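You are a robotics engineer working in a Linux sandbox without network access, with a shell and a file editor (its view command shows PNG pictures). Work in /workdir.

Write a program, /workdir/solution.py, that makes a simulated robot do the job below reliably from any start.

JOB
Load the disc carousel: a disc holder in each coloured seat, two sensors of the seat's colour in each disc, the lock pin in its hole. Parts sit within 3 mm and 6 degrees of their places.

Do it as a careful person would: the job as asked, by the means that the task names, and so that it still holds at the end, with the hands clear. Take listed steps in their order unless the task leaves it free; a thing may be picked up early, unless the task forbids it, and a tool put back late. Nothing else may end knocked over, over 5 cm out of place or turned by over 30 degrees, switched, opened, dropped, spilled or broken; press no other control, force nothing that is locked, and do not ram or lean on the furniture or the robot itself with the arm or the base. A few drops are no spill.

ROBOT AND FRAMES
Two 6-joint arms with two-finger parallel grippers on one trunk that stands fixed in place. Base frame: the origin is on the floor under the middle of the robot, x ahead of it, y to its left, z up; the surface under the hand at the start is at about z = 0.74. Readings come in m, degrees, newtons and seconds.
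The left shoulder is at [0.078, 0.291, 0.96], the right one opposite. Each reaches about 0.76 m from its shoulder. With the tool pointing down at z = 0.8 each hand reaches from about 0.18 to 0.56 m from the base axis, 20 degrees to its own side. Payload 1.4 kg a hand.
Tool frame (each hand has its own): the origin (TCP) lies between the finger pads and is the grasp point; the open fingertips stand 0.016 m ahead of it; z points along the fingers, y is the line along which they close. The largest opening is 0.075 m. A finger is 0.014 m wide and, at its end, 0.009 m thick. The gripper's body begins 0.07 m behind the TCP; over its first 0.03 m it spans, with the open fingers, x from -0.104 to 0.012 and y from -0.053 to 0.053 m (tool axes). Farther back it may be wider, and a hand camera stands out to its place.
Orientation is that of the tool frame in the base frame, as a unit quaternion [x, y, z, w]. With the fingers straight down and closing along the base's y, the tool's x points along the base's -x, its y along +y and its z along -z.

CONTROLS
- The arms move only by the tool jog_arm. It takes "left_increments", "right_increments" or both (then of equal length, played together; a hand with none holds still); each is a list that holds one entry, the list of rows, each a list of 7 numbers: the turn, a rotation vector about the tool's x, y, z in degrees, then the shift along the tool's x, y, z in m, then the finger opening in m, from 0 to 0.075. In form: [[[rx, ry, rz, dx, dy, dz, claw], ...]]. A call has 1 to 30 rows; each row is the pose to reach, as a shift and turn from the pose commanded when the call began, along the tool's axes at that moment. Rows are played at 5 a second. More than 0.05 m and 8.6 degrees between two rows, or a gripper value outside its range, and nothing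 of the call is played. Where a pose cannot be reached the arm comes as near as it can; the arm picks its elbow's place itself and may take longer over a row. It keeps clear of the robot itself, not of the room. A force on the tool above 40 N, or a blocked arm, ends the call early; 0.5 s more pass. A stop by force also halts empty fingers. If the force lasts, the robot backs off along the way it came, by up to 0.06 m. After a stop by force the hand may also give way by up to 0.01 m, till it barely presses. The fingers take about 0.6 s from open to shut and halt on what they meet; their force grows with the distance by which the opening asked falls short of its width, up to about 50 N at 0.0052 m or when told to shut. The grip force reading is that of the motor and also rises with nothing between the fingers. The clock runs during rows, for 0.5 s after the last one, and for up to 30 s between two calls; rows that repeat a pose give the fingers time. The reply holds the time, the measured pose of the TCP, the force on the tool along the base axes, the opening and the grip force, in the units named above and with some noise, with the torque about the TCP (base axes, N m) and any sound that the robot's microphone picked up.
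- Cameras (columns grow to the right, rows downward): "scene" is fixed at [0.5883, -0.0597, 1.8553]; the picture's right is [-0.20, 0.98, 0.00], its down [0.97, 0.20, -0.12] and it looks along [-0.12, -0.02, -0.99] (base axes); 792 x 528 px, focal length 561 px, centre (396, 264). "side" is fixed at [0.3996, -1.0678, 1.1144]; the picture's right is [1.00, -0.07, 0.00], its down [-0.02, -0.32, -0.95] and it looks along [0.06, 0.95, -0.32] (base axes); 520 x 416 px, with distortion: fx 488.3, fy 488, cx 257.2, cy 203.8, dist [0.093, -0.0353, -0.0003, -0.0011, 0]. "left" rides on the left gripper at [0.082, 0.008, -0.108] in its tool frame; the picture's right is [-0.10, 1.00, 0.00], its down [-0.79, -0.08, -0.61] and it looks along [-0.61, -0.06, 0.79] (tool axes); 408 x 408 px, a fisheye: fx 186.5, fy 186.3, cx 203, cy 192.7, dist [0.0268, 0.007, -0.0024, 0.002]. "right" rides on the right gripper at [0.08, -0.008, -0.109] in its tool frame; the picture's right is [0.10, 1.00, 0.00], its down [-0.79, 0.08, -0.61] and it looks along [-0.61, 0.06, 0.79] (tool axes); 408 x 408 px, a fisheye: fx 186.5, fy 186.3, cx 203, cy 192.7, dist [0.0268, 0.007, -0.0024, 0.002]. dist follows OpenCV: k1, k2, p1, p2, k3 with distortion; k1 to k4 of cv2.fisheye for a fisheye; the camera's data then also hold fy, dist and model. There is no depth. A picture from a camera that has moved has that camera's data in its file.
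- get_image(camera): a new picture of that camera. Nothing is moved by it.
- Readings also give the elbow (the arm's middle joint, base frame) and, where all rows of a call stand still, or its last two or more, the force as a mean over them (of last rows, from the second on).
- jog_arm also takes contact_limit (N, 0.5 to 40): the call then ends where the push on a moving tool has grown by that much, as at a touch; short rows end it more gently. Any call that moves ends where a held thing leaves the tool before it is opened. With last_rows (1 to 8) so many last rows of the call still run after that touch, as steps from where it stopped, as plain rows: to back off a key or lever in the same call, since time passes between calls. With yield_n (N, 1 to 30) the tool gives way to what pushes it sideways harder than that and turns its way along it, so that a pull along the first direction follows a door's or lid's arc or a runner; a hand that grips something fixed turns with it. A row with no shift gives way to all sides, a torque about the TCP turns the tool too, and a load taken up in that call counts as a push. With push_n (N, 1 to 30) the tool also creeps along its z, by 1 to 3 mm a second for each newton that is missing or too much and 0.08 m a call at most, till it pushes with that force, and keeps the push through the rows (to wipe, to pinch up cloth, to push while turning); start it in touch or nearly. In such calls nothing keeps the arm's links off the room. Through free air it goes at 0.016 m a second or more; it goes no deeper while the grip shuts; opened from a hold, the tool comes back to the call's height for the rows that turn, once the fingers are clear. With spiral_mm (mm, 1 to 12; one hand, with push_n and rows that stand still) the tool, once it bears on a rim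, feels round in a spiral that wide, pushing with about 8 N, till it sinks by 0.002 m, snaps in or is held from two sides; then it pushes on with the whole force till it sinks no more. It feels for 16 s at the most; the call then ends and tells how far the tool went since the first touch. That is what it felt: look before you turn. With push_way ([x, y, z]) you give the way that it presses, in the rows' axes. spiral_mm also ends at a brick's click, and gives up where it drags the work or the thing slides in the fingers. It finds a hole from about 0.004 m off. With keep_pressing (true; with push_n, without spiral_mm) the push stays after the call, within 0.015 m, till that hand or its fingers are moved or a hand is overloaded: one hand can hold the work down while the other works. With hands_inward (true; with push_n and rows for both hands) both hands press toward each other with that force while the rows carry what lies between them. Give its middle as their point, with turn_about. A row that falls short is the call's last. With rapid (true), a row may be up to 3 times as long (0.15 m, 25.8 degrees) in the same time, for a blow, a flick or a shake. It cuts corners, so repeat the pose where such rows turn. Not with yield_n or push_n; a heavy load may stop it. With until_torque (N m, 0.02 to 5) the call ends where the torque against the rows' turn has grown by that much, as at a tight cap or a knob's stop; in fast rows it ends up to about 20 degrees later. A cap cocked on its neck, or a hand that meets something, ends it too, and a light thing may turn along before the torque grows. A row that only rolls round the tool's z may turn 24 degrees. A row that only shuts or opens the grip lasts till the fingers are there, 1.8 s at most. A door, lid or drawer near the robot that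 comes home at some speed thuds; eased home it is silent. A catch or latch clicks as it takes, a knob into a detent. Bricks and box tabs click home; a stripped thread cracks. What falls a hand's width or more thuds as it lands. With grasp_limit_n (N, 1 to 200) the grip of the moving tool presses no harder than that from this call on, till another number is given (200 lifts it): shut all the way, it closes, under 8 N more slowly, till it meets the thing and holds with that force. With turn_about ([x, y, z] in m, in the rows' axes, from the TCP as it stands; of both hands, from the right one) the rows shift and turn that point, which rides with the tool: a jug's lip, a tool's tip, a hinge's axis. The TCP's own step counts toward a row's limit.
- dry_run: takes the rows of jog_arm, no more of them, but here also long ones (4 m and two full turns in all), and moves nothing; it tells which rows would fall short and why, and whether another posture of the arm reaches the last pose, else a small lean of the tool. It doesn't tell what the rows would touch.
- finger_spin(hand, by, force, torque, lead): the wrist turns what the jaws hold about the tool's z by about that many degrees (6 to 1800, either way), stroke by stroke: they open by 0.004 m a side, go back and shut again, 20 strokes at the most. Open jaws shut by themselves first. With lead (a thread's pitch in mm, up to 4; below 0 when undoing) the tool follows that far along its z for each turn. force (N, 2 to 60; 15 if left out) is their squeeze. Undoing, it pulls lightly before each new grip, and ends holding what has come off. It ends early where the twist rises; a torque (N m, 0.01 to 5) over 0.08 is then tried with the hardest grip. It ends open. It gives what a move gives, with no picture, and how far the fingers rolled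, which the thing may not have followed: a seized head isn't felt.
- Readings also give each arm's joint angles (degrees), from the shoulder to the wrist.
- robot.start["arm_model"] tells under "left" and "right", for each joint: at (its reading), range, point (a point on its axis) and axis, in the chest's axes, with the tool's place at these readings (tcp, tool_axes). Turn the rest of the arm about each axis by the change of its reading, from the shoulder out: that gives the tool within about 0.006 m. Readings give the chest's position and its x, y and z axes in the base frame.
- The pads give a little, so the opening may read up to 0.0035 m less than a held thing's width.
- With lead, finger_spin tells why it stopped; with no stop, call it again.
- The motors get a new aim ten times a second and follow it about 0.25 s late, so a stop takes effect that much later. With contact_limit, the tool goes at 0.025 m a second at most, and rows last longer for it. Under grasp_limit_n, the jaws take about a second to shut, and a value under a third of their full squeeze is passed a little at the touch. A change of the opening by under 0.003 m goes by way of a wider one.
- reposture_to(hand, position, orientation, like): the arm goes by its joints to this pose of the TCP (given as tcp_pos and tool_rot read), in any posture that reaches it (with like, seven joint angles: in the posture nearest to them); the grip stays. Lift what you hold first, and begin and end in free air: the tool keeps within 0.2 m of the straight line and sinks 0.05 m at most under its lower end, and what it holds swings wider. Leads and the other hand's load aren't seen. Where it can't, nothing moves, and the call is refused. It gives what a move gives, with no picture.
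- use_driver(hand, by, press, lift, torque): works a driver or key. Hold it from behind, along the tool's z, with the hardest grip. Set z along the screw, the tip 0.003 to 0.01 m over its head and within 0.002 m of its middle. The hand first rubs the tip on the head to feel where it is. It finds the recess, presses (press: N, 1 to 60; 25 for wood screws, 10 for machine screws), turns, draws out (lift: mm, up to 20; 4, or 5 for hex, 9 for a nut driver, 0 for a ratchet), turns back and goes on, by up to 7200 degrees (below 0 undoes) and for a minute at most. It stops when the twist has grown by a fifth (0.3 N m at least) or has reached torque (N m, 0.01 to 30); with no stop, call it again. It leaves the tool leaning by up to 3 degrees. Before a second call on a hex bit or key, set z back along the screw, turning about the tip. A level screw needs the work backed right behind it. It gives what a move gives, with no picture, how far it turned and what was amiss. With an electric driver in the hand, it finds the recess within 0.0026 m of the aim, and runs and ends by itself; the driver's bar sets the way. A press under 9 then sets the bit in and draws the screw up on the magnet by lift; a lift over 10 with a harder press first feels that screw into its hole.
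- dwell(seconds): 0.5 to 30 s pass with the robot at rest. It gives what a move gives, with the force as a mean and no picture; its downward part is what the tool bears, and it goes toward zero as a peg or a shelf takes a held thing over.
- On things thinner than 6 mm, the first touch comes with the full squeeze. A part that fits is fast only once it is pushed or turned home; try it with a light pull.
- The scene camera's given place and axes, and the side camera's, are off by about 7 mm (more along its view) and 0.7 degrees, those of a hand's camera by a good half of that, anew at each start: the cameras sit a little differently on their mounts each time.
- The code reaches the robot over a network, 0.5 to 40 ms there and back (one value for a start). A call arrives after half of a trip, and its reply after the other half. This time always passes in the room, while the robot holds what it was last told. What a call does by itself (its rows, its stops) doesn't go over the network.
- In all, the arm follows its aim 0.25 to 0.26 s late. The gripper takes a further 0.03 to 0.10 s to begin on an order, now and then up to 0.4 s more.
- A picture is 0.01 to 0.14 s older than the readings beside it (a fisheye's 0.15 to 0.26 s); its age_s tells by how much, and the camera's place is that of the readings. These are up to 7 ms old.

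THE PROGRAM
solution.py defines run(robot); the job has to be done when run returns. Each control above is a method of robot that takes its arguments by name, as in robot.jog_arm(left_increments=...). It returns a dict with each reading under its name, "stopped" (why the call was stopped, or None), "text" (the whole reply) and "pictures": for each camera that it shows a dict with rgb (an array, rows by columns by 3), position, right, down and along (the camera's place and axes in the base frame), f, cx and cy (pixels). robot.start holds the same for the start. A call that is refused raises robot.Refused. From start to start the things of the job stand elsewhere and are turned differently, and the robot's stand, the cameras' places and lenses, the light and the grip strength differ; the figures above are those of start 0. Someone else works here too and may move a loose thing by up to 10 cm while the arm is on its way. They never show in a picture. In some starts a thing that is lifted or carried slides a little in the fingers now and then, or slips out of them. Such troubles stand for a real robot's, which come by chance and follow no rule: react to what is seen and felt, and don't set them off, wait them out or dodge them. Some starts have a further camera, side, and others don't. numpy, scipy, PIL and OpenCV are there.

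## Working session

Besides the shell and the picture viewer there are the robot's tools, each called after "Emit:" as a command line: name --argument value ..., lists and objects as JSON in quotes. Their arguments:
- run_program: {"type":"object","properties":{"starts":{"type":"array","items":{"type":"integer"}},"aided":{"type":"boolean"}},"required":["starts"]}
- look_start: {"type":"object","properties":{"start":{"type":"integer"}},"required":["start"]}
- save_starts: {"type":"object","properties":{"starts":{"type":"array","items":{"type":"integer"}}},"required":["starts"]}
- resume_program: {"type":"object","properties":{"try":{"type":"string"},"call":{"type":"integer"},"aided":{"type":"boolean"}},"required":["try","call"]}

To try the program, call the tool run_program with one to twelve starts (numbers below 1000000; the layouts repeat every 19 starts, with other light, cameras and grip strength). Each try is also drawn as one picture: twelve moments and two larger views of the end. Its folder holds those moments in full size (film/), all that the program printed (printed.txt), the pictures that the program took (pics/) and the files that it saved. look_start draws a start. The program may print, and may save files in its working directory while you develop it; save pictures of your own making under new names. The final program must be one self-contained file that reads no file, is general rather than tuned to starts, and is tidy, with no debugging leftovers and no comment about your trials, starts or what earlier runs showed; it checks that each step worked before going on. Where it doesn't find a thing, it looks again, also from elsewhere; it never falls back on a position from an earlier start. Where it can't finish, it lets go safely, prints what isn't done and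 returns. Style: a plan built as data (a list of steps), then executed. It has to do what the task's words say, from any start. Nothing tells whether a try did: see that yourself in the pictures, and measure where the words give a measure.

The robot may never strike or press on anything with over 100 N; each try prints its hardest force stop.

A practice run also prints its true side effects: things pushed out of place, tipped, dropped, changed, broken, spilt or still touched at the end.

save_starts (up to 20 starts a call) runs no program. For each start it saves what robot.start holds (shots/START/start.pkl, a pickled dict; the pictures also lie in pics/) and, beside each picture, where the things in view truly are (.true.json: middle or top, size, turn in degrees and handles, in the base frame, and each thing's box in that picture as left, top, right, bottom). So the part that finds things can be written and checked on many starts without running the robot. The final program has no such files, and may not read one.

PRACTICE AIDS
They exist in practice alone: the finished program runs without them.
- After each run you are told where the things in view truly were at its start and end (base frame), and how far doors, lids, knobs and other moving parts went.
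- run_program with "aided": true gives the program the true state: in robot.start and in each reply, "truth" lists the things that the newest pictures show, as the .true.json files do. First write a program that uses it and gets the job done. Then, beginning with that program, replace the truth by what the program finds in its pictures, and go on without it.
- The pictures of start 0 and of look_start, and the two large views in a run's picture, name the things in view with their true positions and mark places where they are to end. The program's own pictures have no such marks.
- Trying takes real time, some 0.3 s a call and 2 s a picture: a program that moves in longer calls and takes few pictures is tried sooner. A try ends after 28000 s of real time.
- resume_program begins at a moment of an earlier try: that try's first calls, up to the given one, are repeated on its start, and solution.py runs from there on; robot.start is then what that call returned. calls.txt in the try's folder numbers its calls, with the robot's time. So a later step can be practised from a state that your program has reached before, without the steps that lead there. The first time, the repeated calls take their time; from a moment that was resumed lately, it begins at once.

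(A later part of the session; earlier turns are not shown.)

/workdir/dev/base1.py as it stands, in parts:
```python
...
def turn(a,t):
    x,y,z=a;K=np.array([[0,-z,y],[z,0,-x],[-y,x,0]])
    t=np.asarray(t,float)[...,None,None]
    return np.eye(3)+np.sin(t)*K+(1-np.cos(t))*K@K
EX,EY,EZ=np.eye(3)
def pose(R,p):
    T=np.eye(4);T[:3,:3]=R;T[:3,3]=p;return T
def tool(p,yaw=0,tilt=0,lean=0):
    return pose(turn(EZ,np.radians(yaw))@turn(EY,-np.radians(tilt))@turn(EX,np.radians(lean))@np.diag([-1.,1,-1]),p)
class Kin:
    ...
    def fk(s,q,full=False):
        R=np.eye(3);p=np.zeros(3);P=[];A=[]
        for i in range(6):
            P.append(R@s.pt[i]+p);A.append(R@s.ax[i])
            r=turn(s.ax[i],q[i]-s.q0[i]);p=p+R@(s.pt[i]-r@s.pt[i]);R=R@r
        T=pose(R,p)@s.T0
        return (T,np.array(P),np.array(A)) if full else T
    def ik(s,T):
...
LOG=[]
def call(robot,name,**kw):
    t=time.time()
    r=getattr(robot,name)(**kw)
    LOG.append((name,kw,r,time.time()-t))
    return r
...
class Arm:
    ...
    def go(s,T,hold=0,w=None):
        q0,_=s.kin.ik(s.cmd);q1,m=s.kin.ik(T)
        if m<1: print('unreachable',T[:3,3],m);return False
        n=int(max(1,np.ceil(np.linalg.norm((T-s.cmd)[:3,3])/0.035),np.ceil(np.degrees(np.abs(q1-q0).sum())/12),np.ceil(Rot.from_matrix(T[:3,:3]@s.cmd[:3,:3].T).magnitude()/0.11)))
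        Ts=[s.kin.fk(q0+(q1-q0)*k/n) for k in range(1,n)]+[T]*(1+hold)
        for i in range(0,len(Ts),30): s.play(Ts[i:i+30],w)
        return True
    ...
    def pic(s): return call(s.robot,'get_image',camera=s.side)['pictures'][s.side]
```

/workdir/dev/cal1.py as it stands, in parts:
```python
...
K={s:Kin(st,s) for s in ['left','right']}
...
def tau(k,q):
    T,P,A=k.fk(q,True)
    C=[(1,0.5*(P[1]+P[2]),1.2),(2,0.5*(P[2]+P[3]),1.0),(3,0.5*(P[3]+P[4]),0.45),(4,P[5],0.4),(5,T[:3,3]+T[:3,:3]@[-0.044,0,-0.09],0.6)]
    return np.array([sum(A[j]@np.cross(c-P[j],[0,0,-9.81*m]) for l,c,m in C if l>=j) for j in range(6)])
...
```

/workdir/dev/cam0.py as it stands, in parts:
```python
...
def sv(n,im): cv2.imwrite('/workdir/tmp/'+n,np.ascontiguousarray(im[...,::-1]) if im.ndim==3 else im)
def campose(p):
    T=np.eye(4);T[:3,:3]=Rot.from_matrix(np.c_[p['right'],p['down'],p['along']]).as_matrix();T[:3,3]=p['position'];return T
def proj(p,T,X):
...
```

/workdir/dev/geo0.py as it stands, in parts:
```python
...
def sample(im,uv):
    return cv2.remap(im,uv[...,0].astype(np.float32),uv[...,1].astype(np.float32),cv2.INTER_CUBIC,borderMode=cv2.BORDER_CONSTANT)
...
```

View /workdir/tmp/a.png

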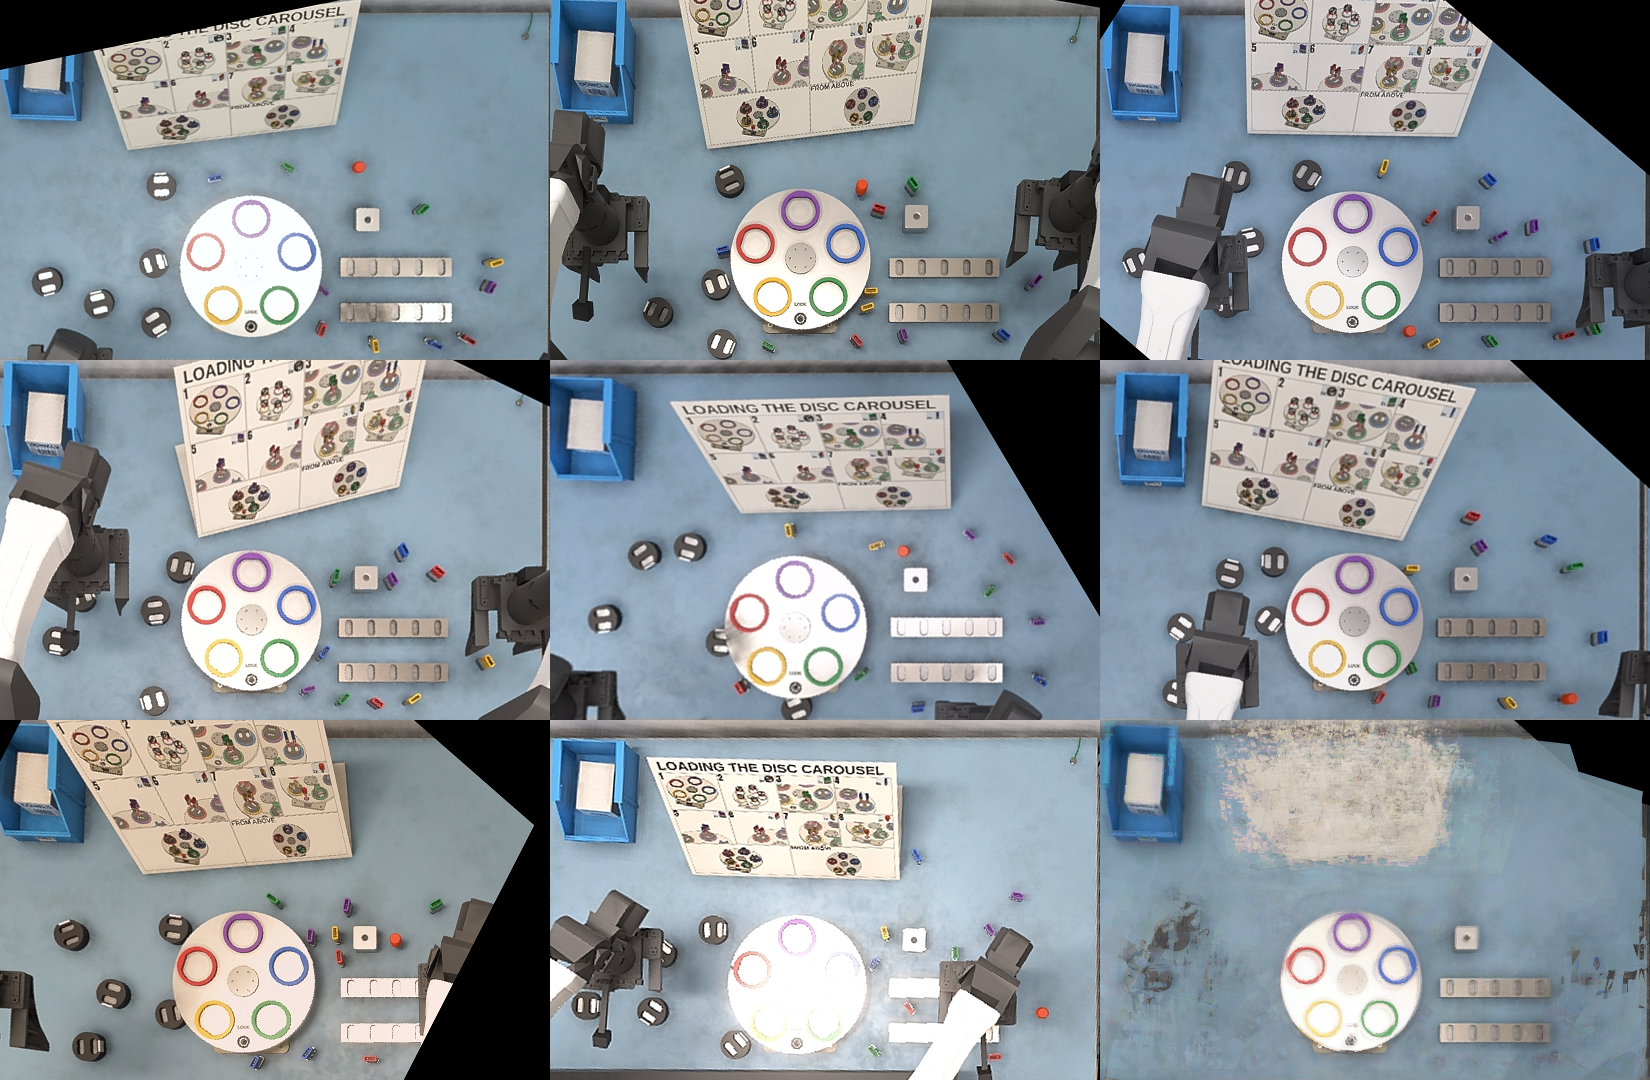

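```bash
cd /workdir; cat > dev/exp3.py <<'EOF'
def run(robot):
    LOG.append(('start',{},robot.start,0))
    try: body(robot)
    finally: pickle.dump(LOG,open('log.pkl','wb'))
def body(robot):
    L=Arm(robot,'left');R=Arm(robot,'right')
    side=lambda:call(robot,'get_image',camera='side')
    for yaw,w in ((0,0.075),(-90,0.075),(-90,0.0),(-179,0.075)):
        R.go(tool([0.30,-0.68,0.96],yaw if yaw>-170 else -165),hold=3,w=w);side();R.pic()
    R.go(tool([0.36,-0.3,0.96],0));
    # the left camera looks at the right gripper
    R.go(tool([0.36,-0.05,0.93],0),w=0.03,hold=2)
    for p,yaw,tilt in (([0.36,0.12,0.93],-90,30),([0.40,0.12,0.96],-100,45)):
        L.go(tool(p,yaw,tilt),hold=2);L.pic()
    R.go(tool([0.36,-0.05,0.93],90),w=0.03,hold=2);L.pic()
    R.go(tool([0.3,-0.4,0.96],0),w=0.075)
    # discs from near
    for p,yaw,tilt in (([0.40,0.18,0.83],0,0),([0.42,0.18,0.79],0,0),([0.49,0.19,0.80],0,10),([0.41,0.20,0.82],70,25),([0.46,0.285,0.80],0,30),([0.53,0.285,0.79],0,15)):
        L.go(tool(p,yaw,tilt),hold=2);L.pic()
    L.go(tool([0.3,0.4,0.96],0))
    for p,yaw,tilt in (([0.486,-0.598,0.84],-72,0),([0.486,-0.598,0.81],-72,20),([0.486,-0.598,0.83],18,20),([0.53,-0.59,0.81],0,20),([0.59,-0.457,0.83],-10,30),([0.65,-0.33,0.83],0,35),([0.67,-0.33,0.82],0,40)):
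        R.go(tool(p,yaw,tilt),hold=2);R.pic()
    R.go(tool([0.45,-0.3,0.92],0))
    for p,yaw,tilt in (([0.40,-0.11,0.83],20,0),([0.44,-0.11,0.83],20,0),([0.38,-0.11,0.84],30,30)):
        R.go(tool(p,yaw,tilt),hold=2);R.pic()
    R.go(tool([0.3,-0.4,0.96],0))
    for y in (0,45,90):
        R.go(tool([0.3,-0.3,0.90],y))
        for z in (0.77,0.82,0.9):
            Ts=[tool([x,-0.15,z],y+20) for x in np.arange(0.3,0.05,-0.02)]
            rows=[]
            for T in Ts:
                D=np.linalg.inv(R.cmd)@T
                rows.append([float(v) for v in [*Rot.from_matrix(D[:3,:3]).as_rotvec(degrees=True),*D[:3,3],R.w]])
            print(y+20,z,call(robot,'dry_run',right_increments=[rows])['text'][:330])
EOF
cat dev/base1.py dev/exp3.py > solution.py
```

```text
(no output)
```

Emit:
run_program --starts '[0]' --aided true

```text
start 0: the program ran to its end; ended at 86 s after 64 calls; force stops 0; side effects: none; picture: runs/004_start0/film.png
truly, at the start (base frame, m): disc holder middle [0.4, 0.18, 0.75], turned 104.0 degrees; green-top sensor middle [0.673, -0.194, 0.758], turned -121.0 degrees; green-top sensor middle [0.59, -0.457, 0.758], turned 131.0 degrees; disc holder middle [0.365, 0.068, 0.75], turned -58.0 degrees; blue-top sensor middle [0.652, -0.051, 0.758], turned 102.0 degrees; blue-top sensor middle [0.325, -0.481, 0.758], turned 67.0 degrees; disc holder middle [0.447, 0.285, 0.75], turned -76.0 degrees; purple-top sensor middle [0.431, -0.261, 0.758], turned -131.0 degrees; purple-top sensor middle [0.437, -0.589, 0.758], turned -29.0 degrees; disc holder middle [0.635, 0.056, 0.75], turned 93.0 degrees; red-top sensor middle [0.354, -0.26, 0.758], turned -22.0 degrees; red-top sensor middle [0.335, -0.546, 0.758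], turned 58.0 degrees; disc holder middle [0.482, 0.073, 0.75], turned 17.0 degrees; yellow-top sensor middle [0.486, -0.598, 0.758], turned -72.0 degrees; yellow-top sensor middle [0.324, -0.363, 0.758], turned 8.0 degrees; lock pin middle [0.672, -0.33, 0.763], turned -100.0 degrees
truly, at the end (base frame, m): disc holder middle [0.4, 0.18, 0.75], turned 104.0 degrees; green-top sensor middle [0.673, -0.194, 0.758], turned -121.0 degrees; green-top sensor middle [0.59, -0.457, 0.758], turned 131.0 degrees; disc holder middle [0.365, 0.068, 0.75], turned -58.0 degrees; blue-top sensor middle [0.652, -0.051, 0.758], turned 102.0 degrees; blue-top sensor middle [0.325, -0.481, 0.758], turned 67.0 degrees; disc holder middle [0.447, 0.285, 0.75], turned -76.0 degrees; purple-top sensor middle [0.431, -0.261, 0.758], turned -131.0 degrees; purple-top sensor middle [0.437, -0.589, 0.758], turned -29.0 degrees; disc holder middle [0.635, 0.056, 0.75], turned 93.0 degrees; red-top sensor middle [0.354, -0.26, 0.758], turned -22.0 degrees; red-top sensor middle [0.335, -0.546, 0.758], turned 58.0 degrees; disc holder middle [0.482, 0.073, 0.75], turned 17.0 degrees; yellow-top sensor middle [0.486, -0.598, 0.758], turned -72.0 degrees; yellow-top sensor middle [0.324, -0.363, 0.758], turned 8.0 degrees; lock pin middle [0.672, -0.33, 0.763], turned -100.0 degrees
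 -0.43 -0.59] F [-8.7, 4.2, -1.0]  
r 63.3 [ 0.59  -0.457  0.83 ] e [-1.8 -0.7 -7. ] dq [-0.25  0.96 -0.43  0.38 -0.5  -0.31] F [5.8, -2.4, -1.0]  
r 65.2 [ 0.65 -0.33  0.83] e [-2.8  0.1  3.7] dq [-0.05 -0.86  0.68  0.38 -0.23 -0.34] F [-8.5, -1.1, 0.1]  
r 66.4 [ 0.67 -0.33  0.82] e [ 2.2 -0.6 11.2] dq [-0.03 -0.83 -0.67  0.79  0.02 -0.14] F [-1.5, 0.8, 1.8]  
r 68.5 [ 0.45 -0.3   0.92] e [ 2.4  0.3 -4.1] dq [-0.09  0.69 -0.2  -0.49 -0.46 -0.55] F [7.5, -0.1, 1.8]  
r 70.8 [ 0.4  -0.11  0.83] e [1.2 1.4 6.2] dq [ 0.02 -0.88 -0.1   0.18 -0.22 -0.13] F [0.8, 0.1, 1.1]  
r 72.4 [ 0.44 -0.11  0.83] e [-2.9  2.8  2.6] dq [ 0.38 -0.86  0.91 -0.33 -0.15  0.68] F [-4.1, -0.8, -1.1]  
r 76.1 [ 0.38 -0.11  0.84] e [-0.3 -1.  -2.8] dq [-0.11  0.65 -0.37  0.45  0.08  0.28] F [4.6, 1.2, -0.2]  
r 79.5 [ 0.3  -0.4   0.96] e [-1.3  1.5 -5.4] dq [ 0.28  0.69  0.65 -0.32  0.23  0.51] F [1.8, 0.7, -1.7]  
r 81.2 [ 0.3 -0.3  0.9] e [ 0.5 -0.9 -0.4] dq [-0.18  0.46 -0.35  0.23  0.   -0.18] F [5.2, -1.9, 0.8]  
20 0.77 right hand would fall short: row 7, 8, 9, 10, 11, 12, 13 (row 7: the arm would meet the robot's body; short by 0.014 m and 0.0 degrees; no clear posture reaches the last pose from here)
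20 0.82 right hand would fall short: row 7, 8, 9, 10, 11, 12, 13 (row 7: the arm would meet the robot's body; short by 0.012 m and 0.0 degrees; no clear posture reaches the last pose from here)
20 0.9 every row is in reach
r 83.3 [ 0.3 -0.3  0.9] e [ 0.7 -1.  -0.6] dq [-0.35  0.36 -0.23  0.01 -0.08  0.24] F [5.6, 0.4, -0.7]  
65 0.77 right hand would fall short: row 5, 6, 7, 8, 9, 10, 11, 12, 13 (row 5: the arm would meet the robot's body; short by 0.006 m and 0.0 degrees; no clear posture reaches the last pose from here)
65 0.82 right hand would fall short: row 5, 6, 7, 8, 9, 10, 11, 12, 13 (row 5: the arm would meet the robot's body; short by 0.004 m and 0.0 degrees; no clear posture reaches the last pose from here)
65 0.9 every row is in reach
r 85.5 [ 0.3 -0.3  0.9] e [ 1.9 -0.8 -0.7] dq [-0.24  0.64 -0.42 -0.12  0.06  0.41] F [3.9, 0.8, 1.1]  
110 0.77 right hand would fall short: row 4, 5, 6, 7, 8, 9, 10, 11, 12, 13 (row 4: the arm would meet the robot's body; short by 0.018 m and 0.0 degrees; no clear posture reaches the last pose from here)
110 0.82 right hand would fall short: row 4, 5, 6, 7, 8, 9, 10, 11, 12, 13 (row 4: the arm would meet the robot's body; short by 0.01 m and 0.0 degrees; no clear posture reaches the last pose from here)
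110 0.9 every row is in reach
```

```bash
cd /workdir; grep unreach runs/004_start0/printed.txt; python3 -c "
import sys;sys.path.insert(0,'dev')
from cam0 import *
L=pickle.load(open('runs/004_start0/log.pkl','rb'))
P=[list(r['pictures'].values())[0] for n,kw,r,t in L if n=='get_image']
print(len(P))
ims=[cv2.resize(P[i]['rgb'][60:416,0:356],None,fx=1.5,fy=1.5,interpolation=cv2.INTER_CUBIC) for i in (0,2,4)]+[cv2.resize(P[i]['rgb'][20:376,26:382],None,fx=1.5,fy=1.5,interpolation=cv2.INTER_CUBIC) for i in (8,9,10)]
ims=[(255*(i/255.)**0.6).astype(np.uint8) for i in ims]
sv('a.png',np.vstack([np.hstack(ims[:3]),np.hstack(ims[3:])]))
ims=[cv2.resize(p['rgb'][30:230,100:300],None,fx=2.2,fy=2.2,interpolation=cv2.INTER_CUBIC) for p in P[11:27]]
while len(ims)<16: ims.append(ims[0]*0)
sv('b.png',np.vstack([np.hstack(ims[4*k:4*k+4]) for k in range(4)]))
"
```

```text
unreachable [ 0.3  -0.68  0.96] -10.6558006741904
unreachable [ 0.3  -0.68  0.96] -57.29577951308232
unreachable [ 0.3  -0.68  0.96] -57.29577951308232
unreachable [ 0.486 -0.598  0.84 ] -57.29577951308232
27
```

View /workdir/tmp/a.png

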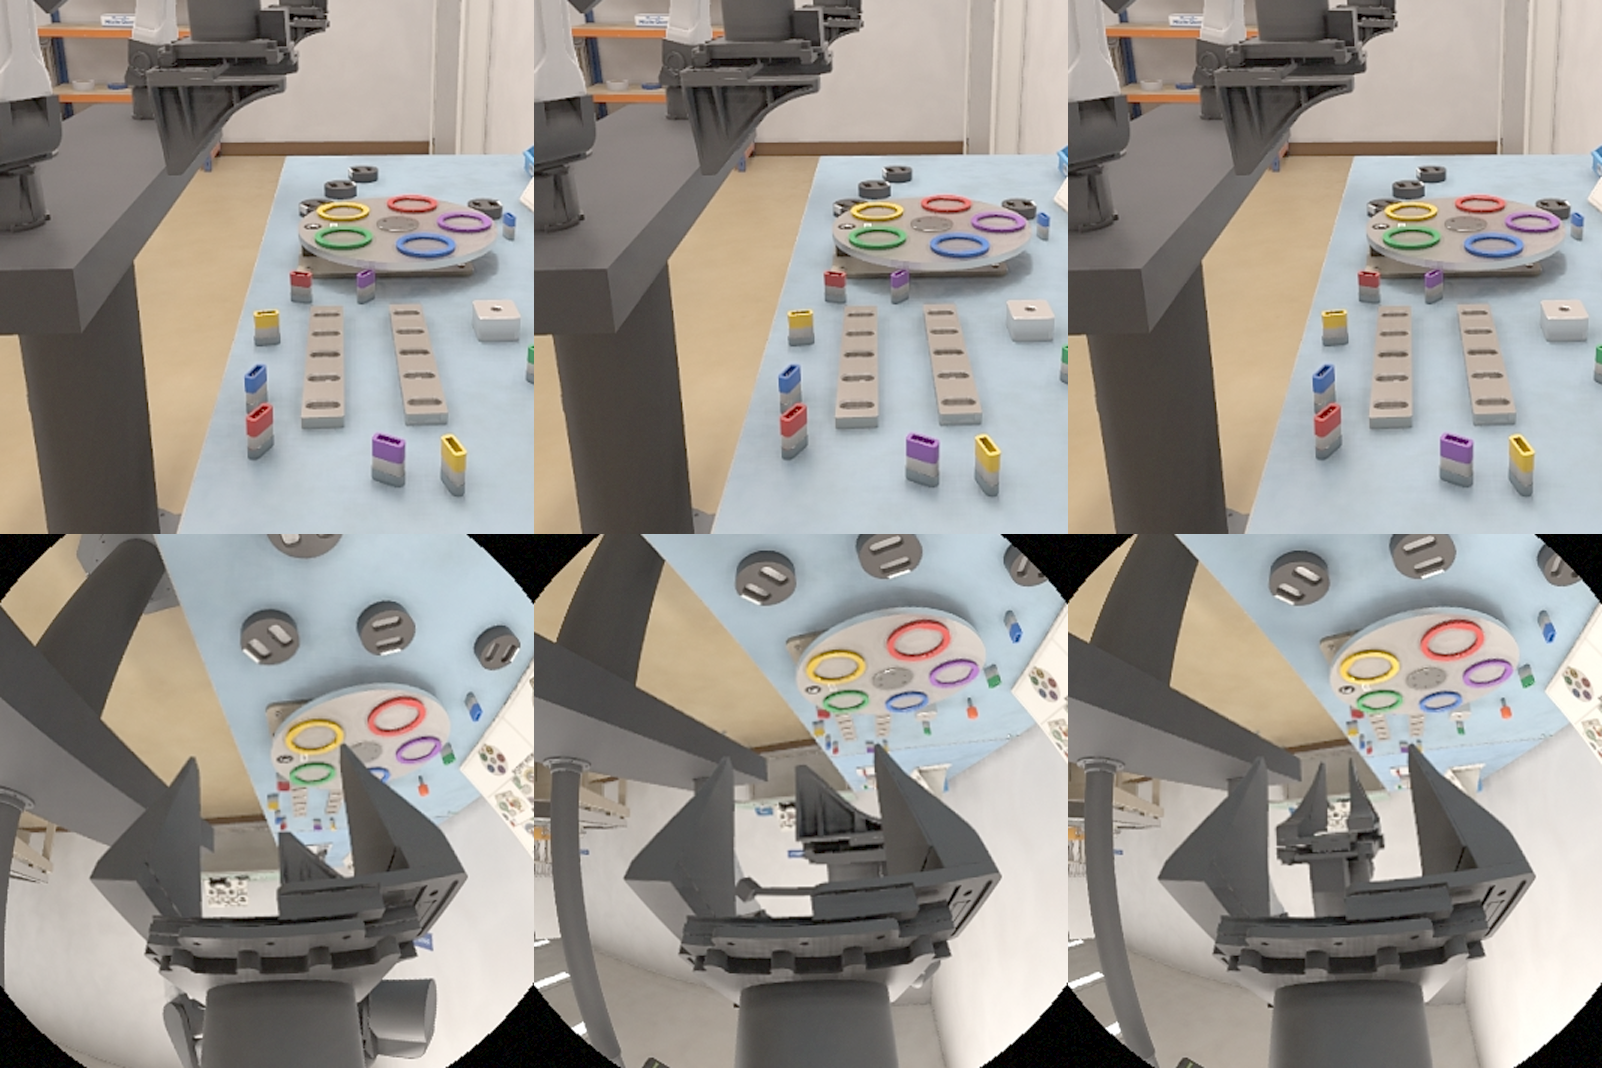

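View /workdir/tmp/b.png

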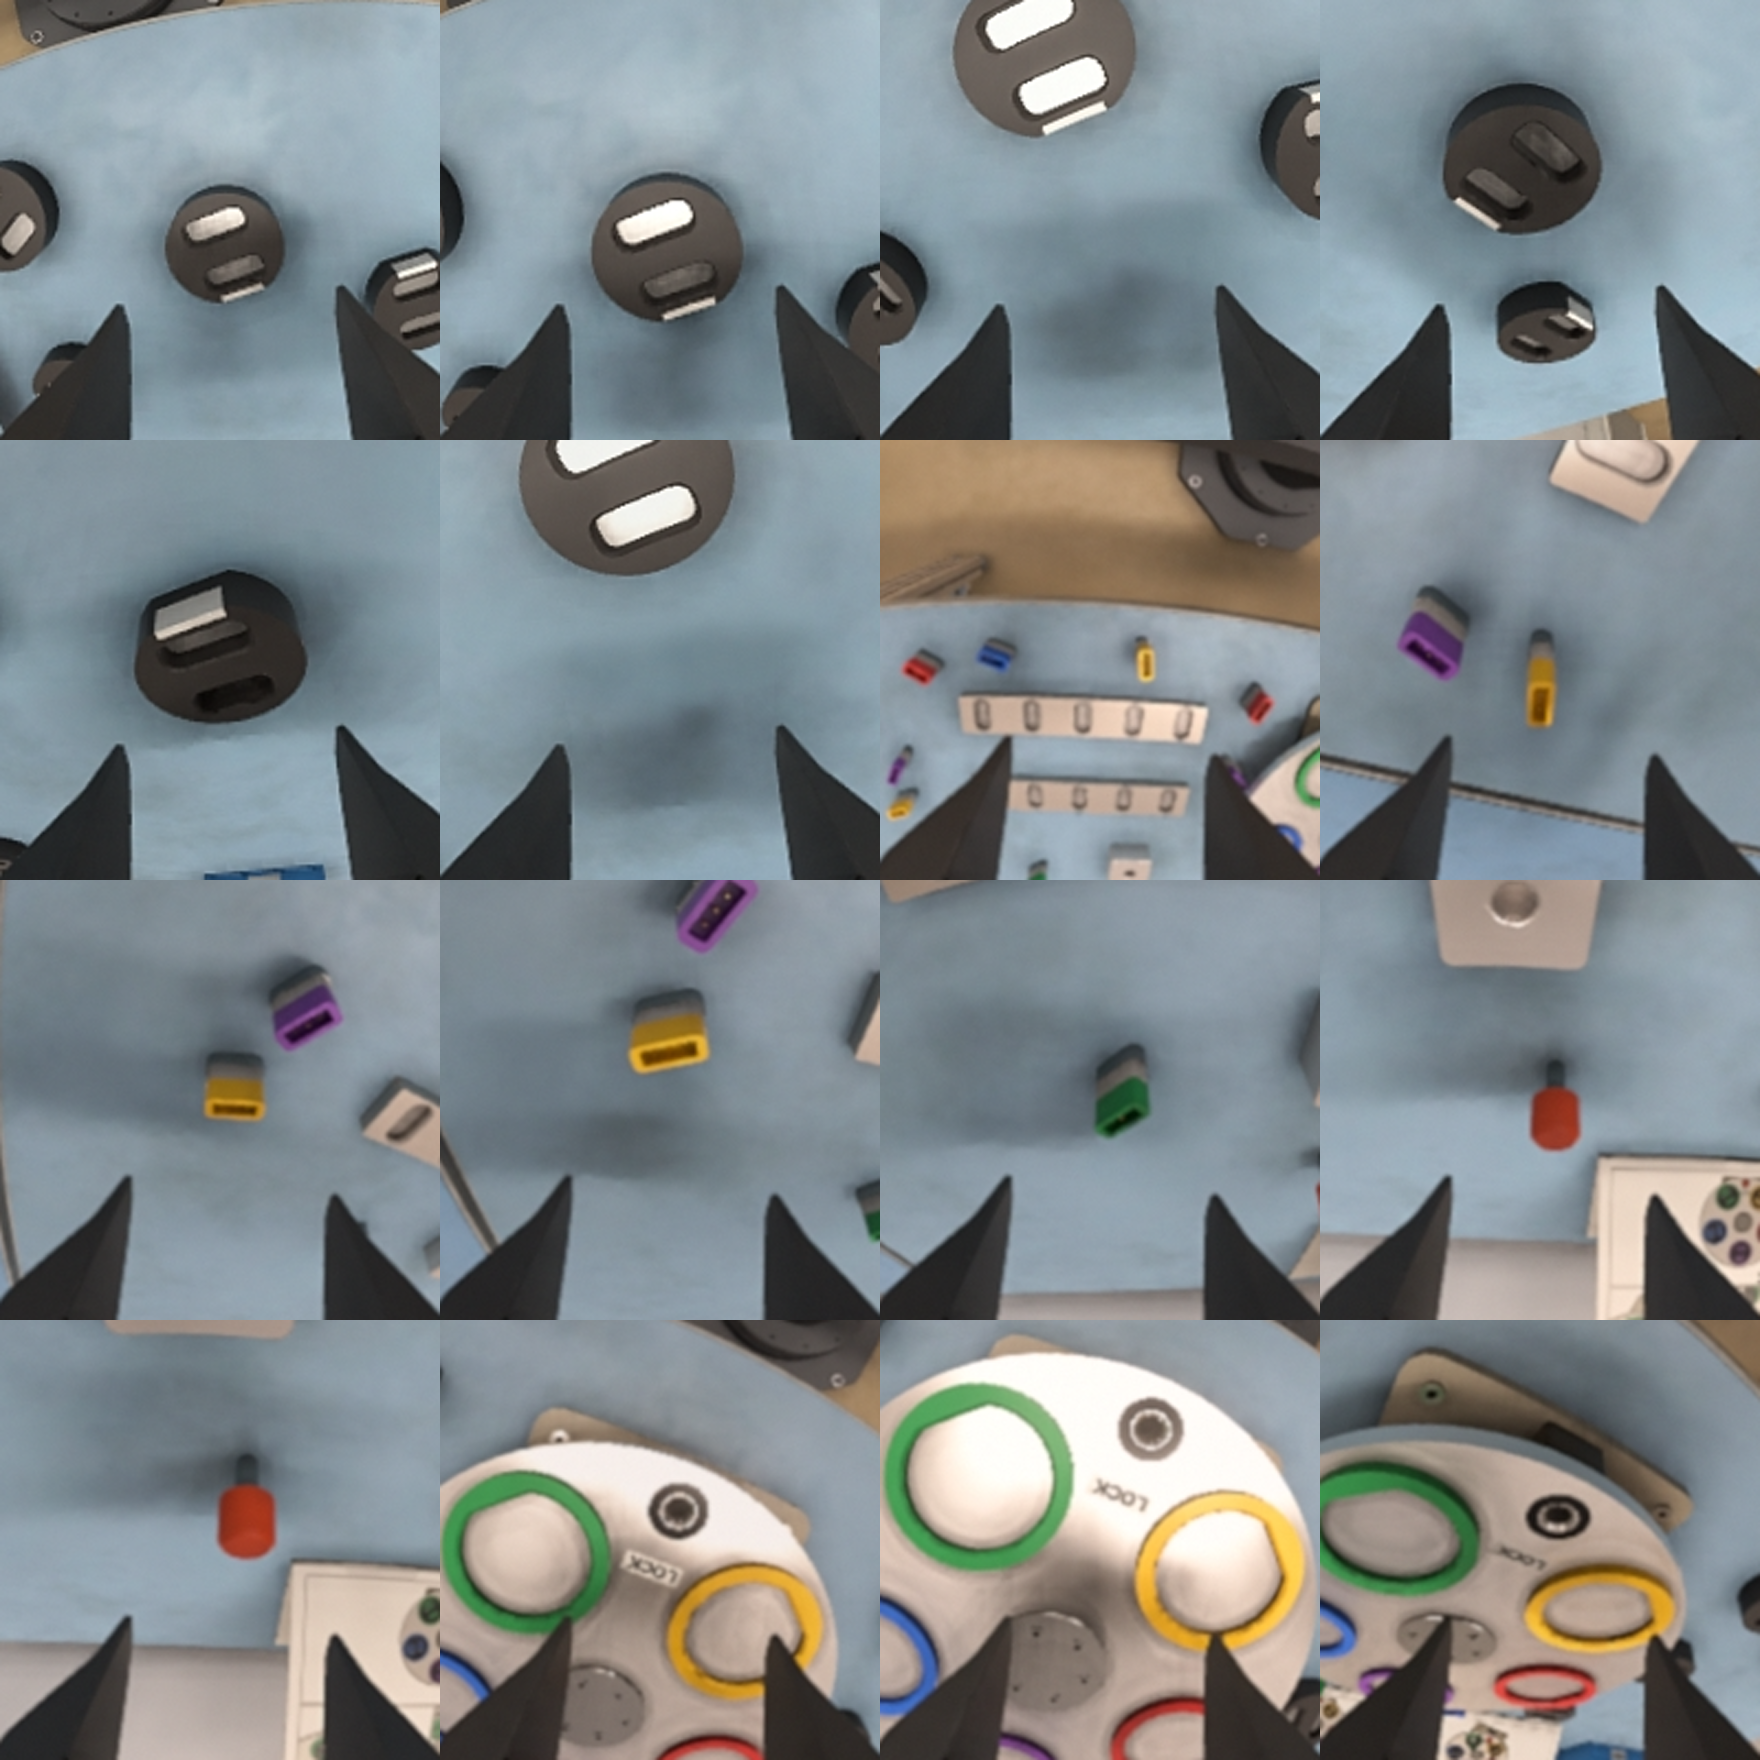

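```bash
cd /workdir; cat > dev/m1.py <<'EOF'
from geo0 import *
from base1 import *
L=pickle.load(open('runs/004_start0/log.pkl','rb'))
I=[i for i,(n,kw,r,t) in enumerate(L) if n=='get_image']
P=[list(L[i][2]['pictures'].values())[0] for i in I]
def plane(p,T,o,a,b,ra,rb,res,gam=0.6):
    u=np.arange(*ra,res);v=np.arange(*rb,res)
    X=o+u[None,:,None]*a+v[:,None,None]*b
    im=sample(p['rgb'],proj(p,T,X));im=(255*(im/255.)**gam).astype(np.uint8)
    for k in range(int(np.ceil(ra[0]*100)),int(ra[1]*100)+1):
        for l in range(int(np.ceil(rb[0]*100)),int(rb[1]*100)+1):
            cv2.circle(im,(int((k/100-ra[0])/res),int((l/100-rb[0])/res)),3 if k%5==0 and l%5==0 else 1,(255,0,0) if k==0 or l==0 else (0,255,0),-1)
    return im
def tl(i,s):
    r=L[I[i]-1][2];return pose(Rot.from_quat(r[s+'_tool_rot']).as_matrix(),r[s+'_tcp_pos'])
if __name__=='__main__':
    T=tl(0,'right');o=T[:3,3]+T[:3,:3]@[0,-0.040,0]
    a=plane(P[0],campose(P[0]),o,T[:3,0],T[:3,2],(-0.13,0.11),(-0.16,0.04),0.0003)
    T=tl(9,'right');o=T[:3,3]+T[:3,:3]@[0,0.017,0]
    b=plane(P[9],campose(P[9]),o,T[:3,0],T[:3,2],(-0.13,0.11),(-0.16,0.04),0.0003)
    T=tl(10,'right');o=T[:3,3]
    c=plane(P[10],campose(P[10]),o,T[:3,1],T[:3,2],(-0.12,0.12),(-0.16,0.04),0.0003)
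    D,Mt,st=pickle.load(open('tmp/cal.pkl','rb'))
    d=plane(P[11],Mt['left'],np.array([0.007,0,0]),EY,EZ,(-0.12,0.12),(-0.16,0.04),0.0003,0.4)
    sv('a.png',np.vstack([np.hstack([a,b]),np.hstack([c[:,:a.shape[1]],d[:,:a.shape[1]]])]))
EOF
python3 dev/m1.py
```

```text
(no output)
```

View /workdir/tmp/a.png

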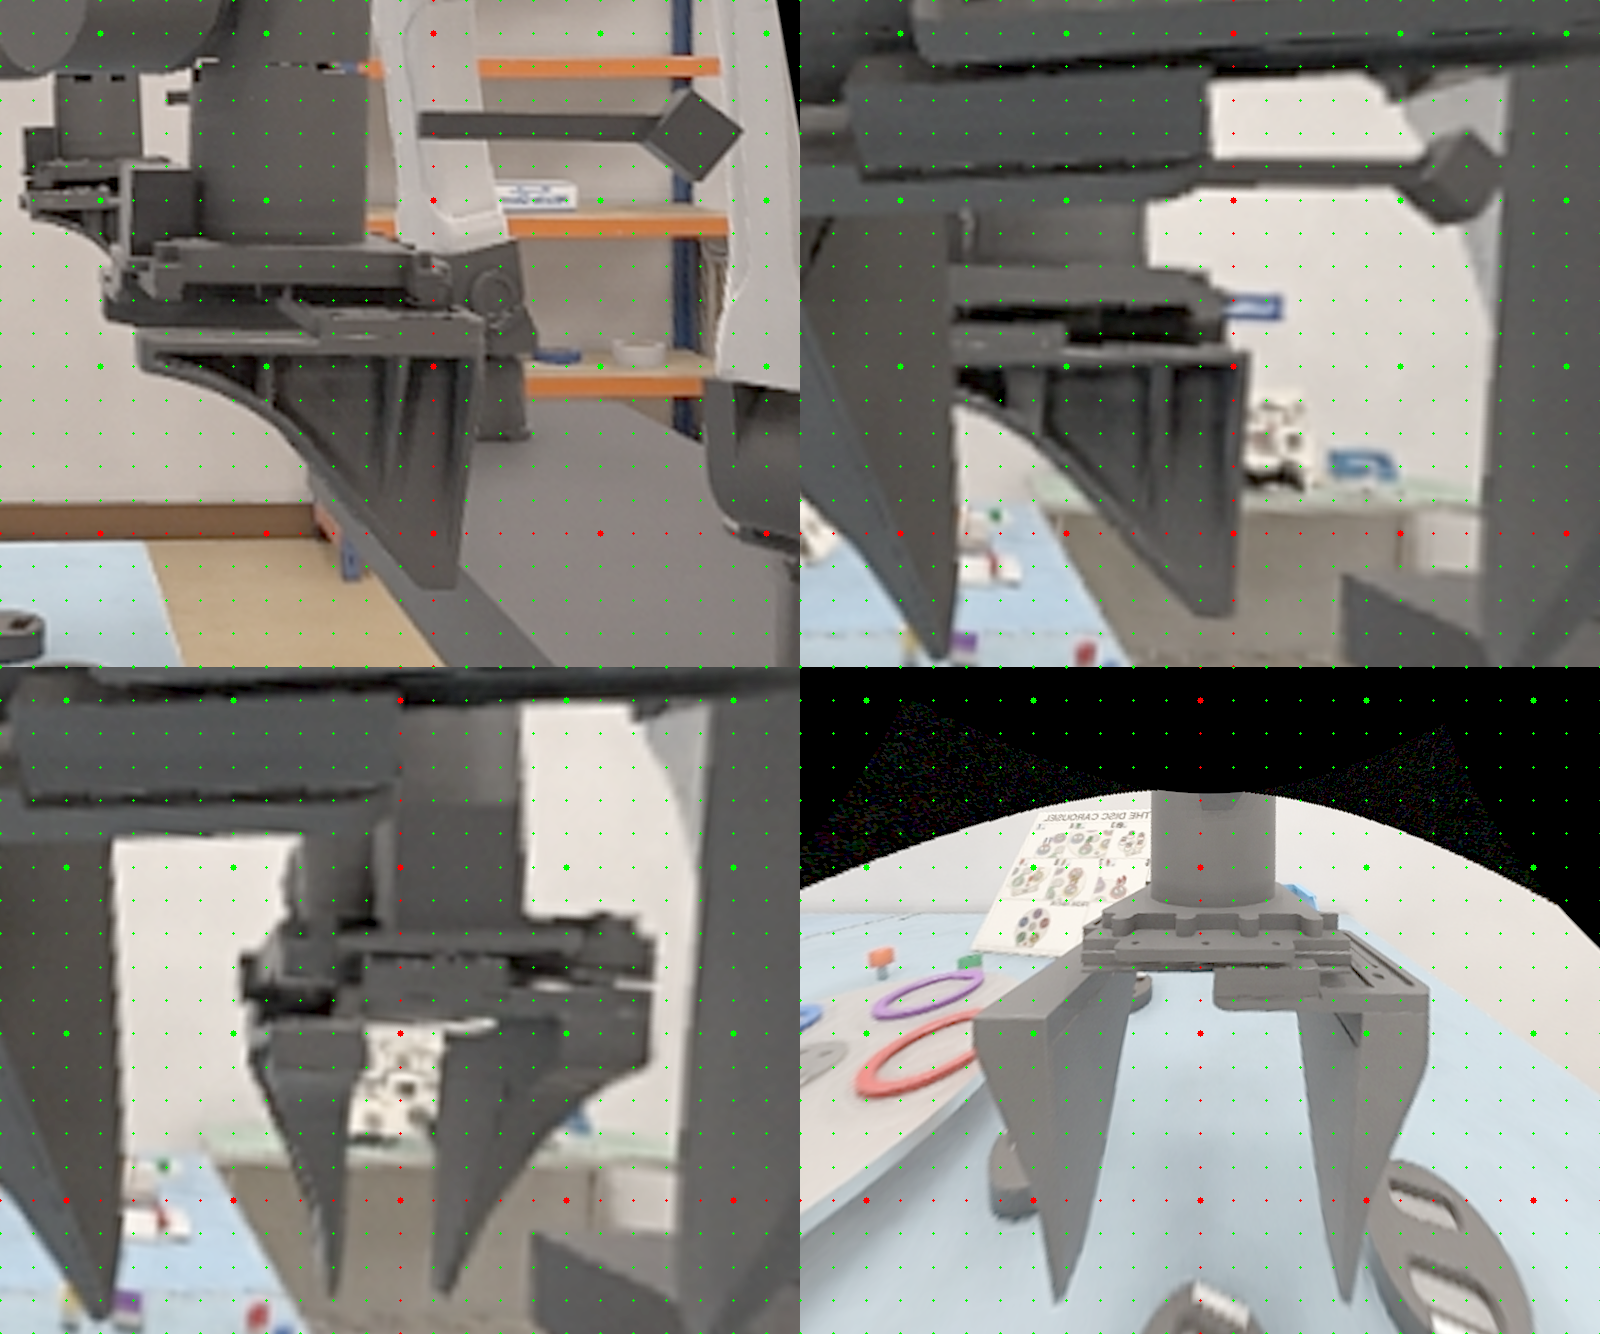

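```bash
cd /workdir; cat > dev/m2.py <<'EOF'
from m1 import *
from cal1 import tau,K,Mt
par={'left':([-1.3,-0.19,-0.73,2.44,-0.98,-1.52],[1.7,7.4,4.1],[-0.2,-0.82,1.27],[0.05,0.08,0.54,0.76]),'right':([0.11,-0.49,-0.31,-0.23,-1.74,0.71],[0.2,2.8,-7.2],[-0.34,-0.49,0.52],[0.06,0.05,0.36,0.64])}
def true(p,s):
    q=K[s].ik(campose(p)@np.linalg.inv(Mt[s]))[0];o,t,r,c=par[s]
    return K[s].fk(q+np.radians(o)+np.radians(np.r_[0,c,0])*tau(K[s],q))@Mt[s]@pose(Rot.from_rotvec(r,degrees=True).as_matrix(),np.array(t)/1000)
def top(i,s,c,yaw,z,h=0.04,res=0.0002):
    R=turn(EZ,np.radians(yaw));return plane(P[i],true(P[i],s),np.r_[c,z],R[:,0],-R[:,1],(-h,h),(-h,h),res,0.7)
def front(i,s,c,yaw,off,h=0.04,res=0.0002):
    R=turn(EZ,np.radians(yaw));return plane(P[i],true(P[i],s),np.r_[c,0.74]+R[:,1]*off,R[:,0],-EZ,(-h,h),(-0.06,0.02),res,0.7)
if __name__=='__main__':
    a=[top(i,'left',(0.4,0.18),104,0.76) for i in (11,12,13,14)]
    b=[top(i,'left',(0.447,0.285),-76,0.76) for i in (15,16)]+[front(19,'right',(0.486,-0.598),-72,-0.0055),front(20,'right',(0.486,-0.598),-72,-0.0055)]
    c=[front(23,'right',(0.672,-0.33),-90,0),top(20,'right',(0.437,-0.589),-29,0.776)]+[top(i,'right',(0.4795-0.116,-0.113-0.0017),0,0.787) for i in (24,25)]
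    sv('a.png',np.vstack([np.hstack(x) for x in (a,b,c)]))
EOF
python3 dev/m2.py
```

```text
(no output)
```

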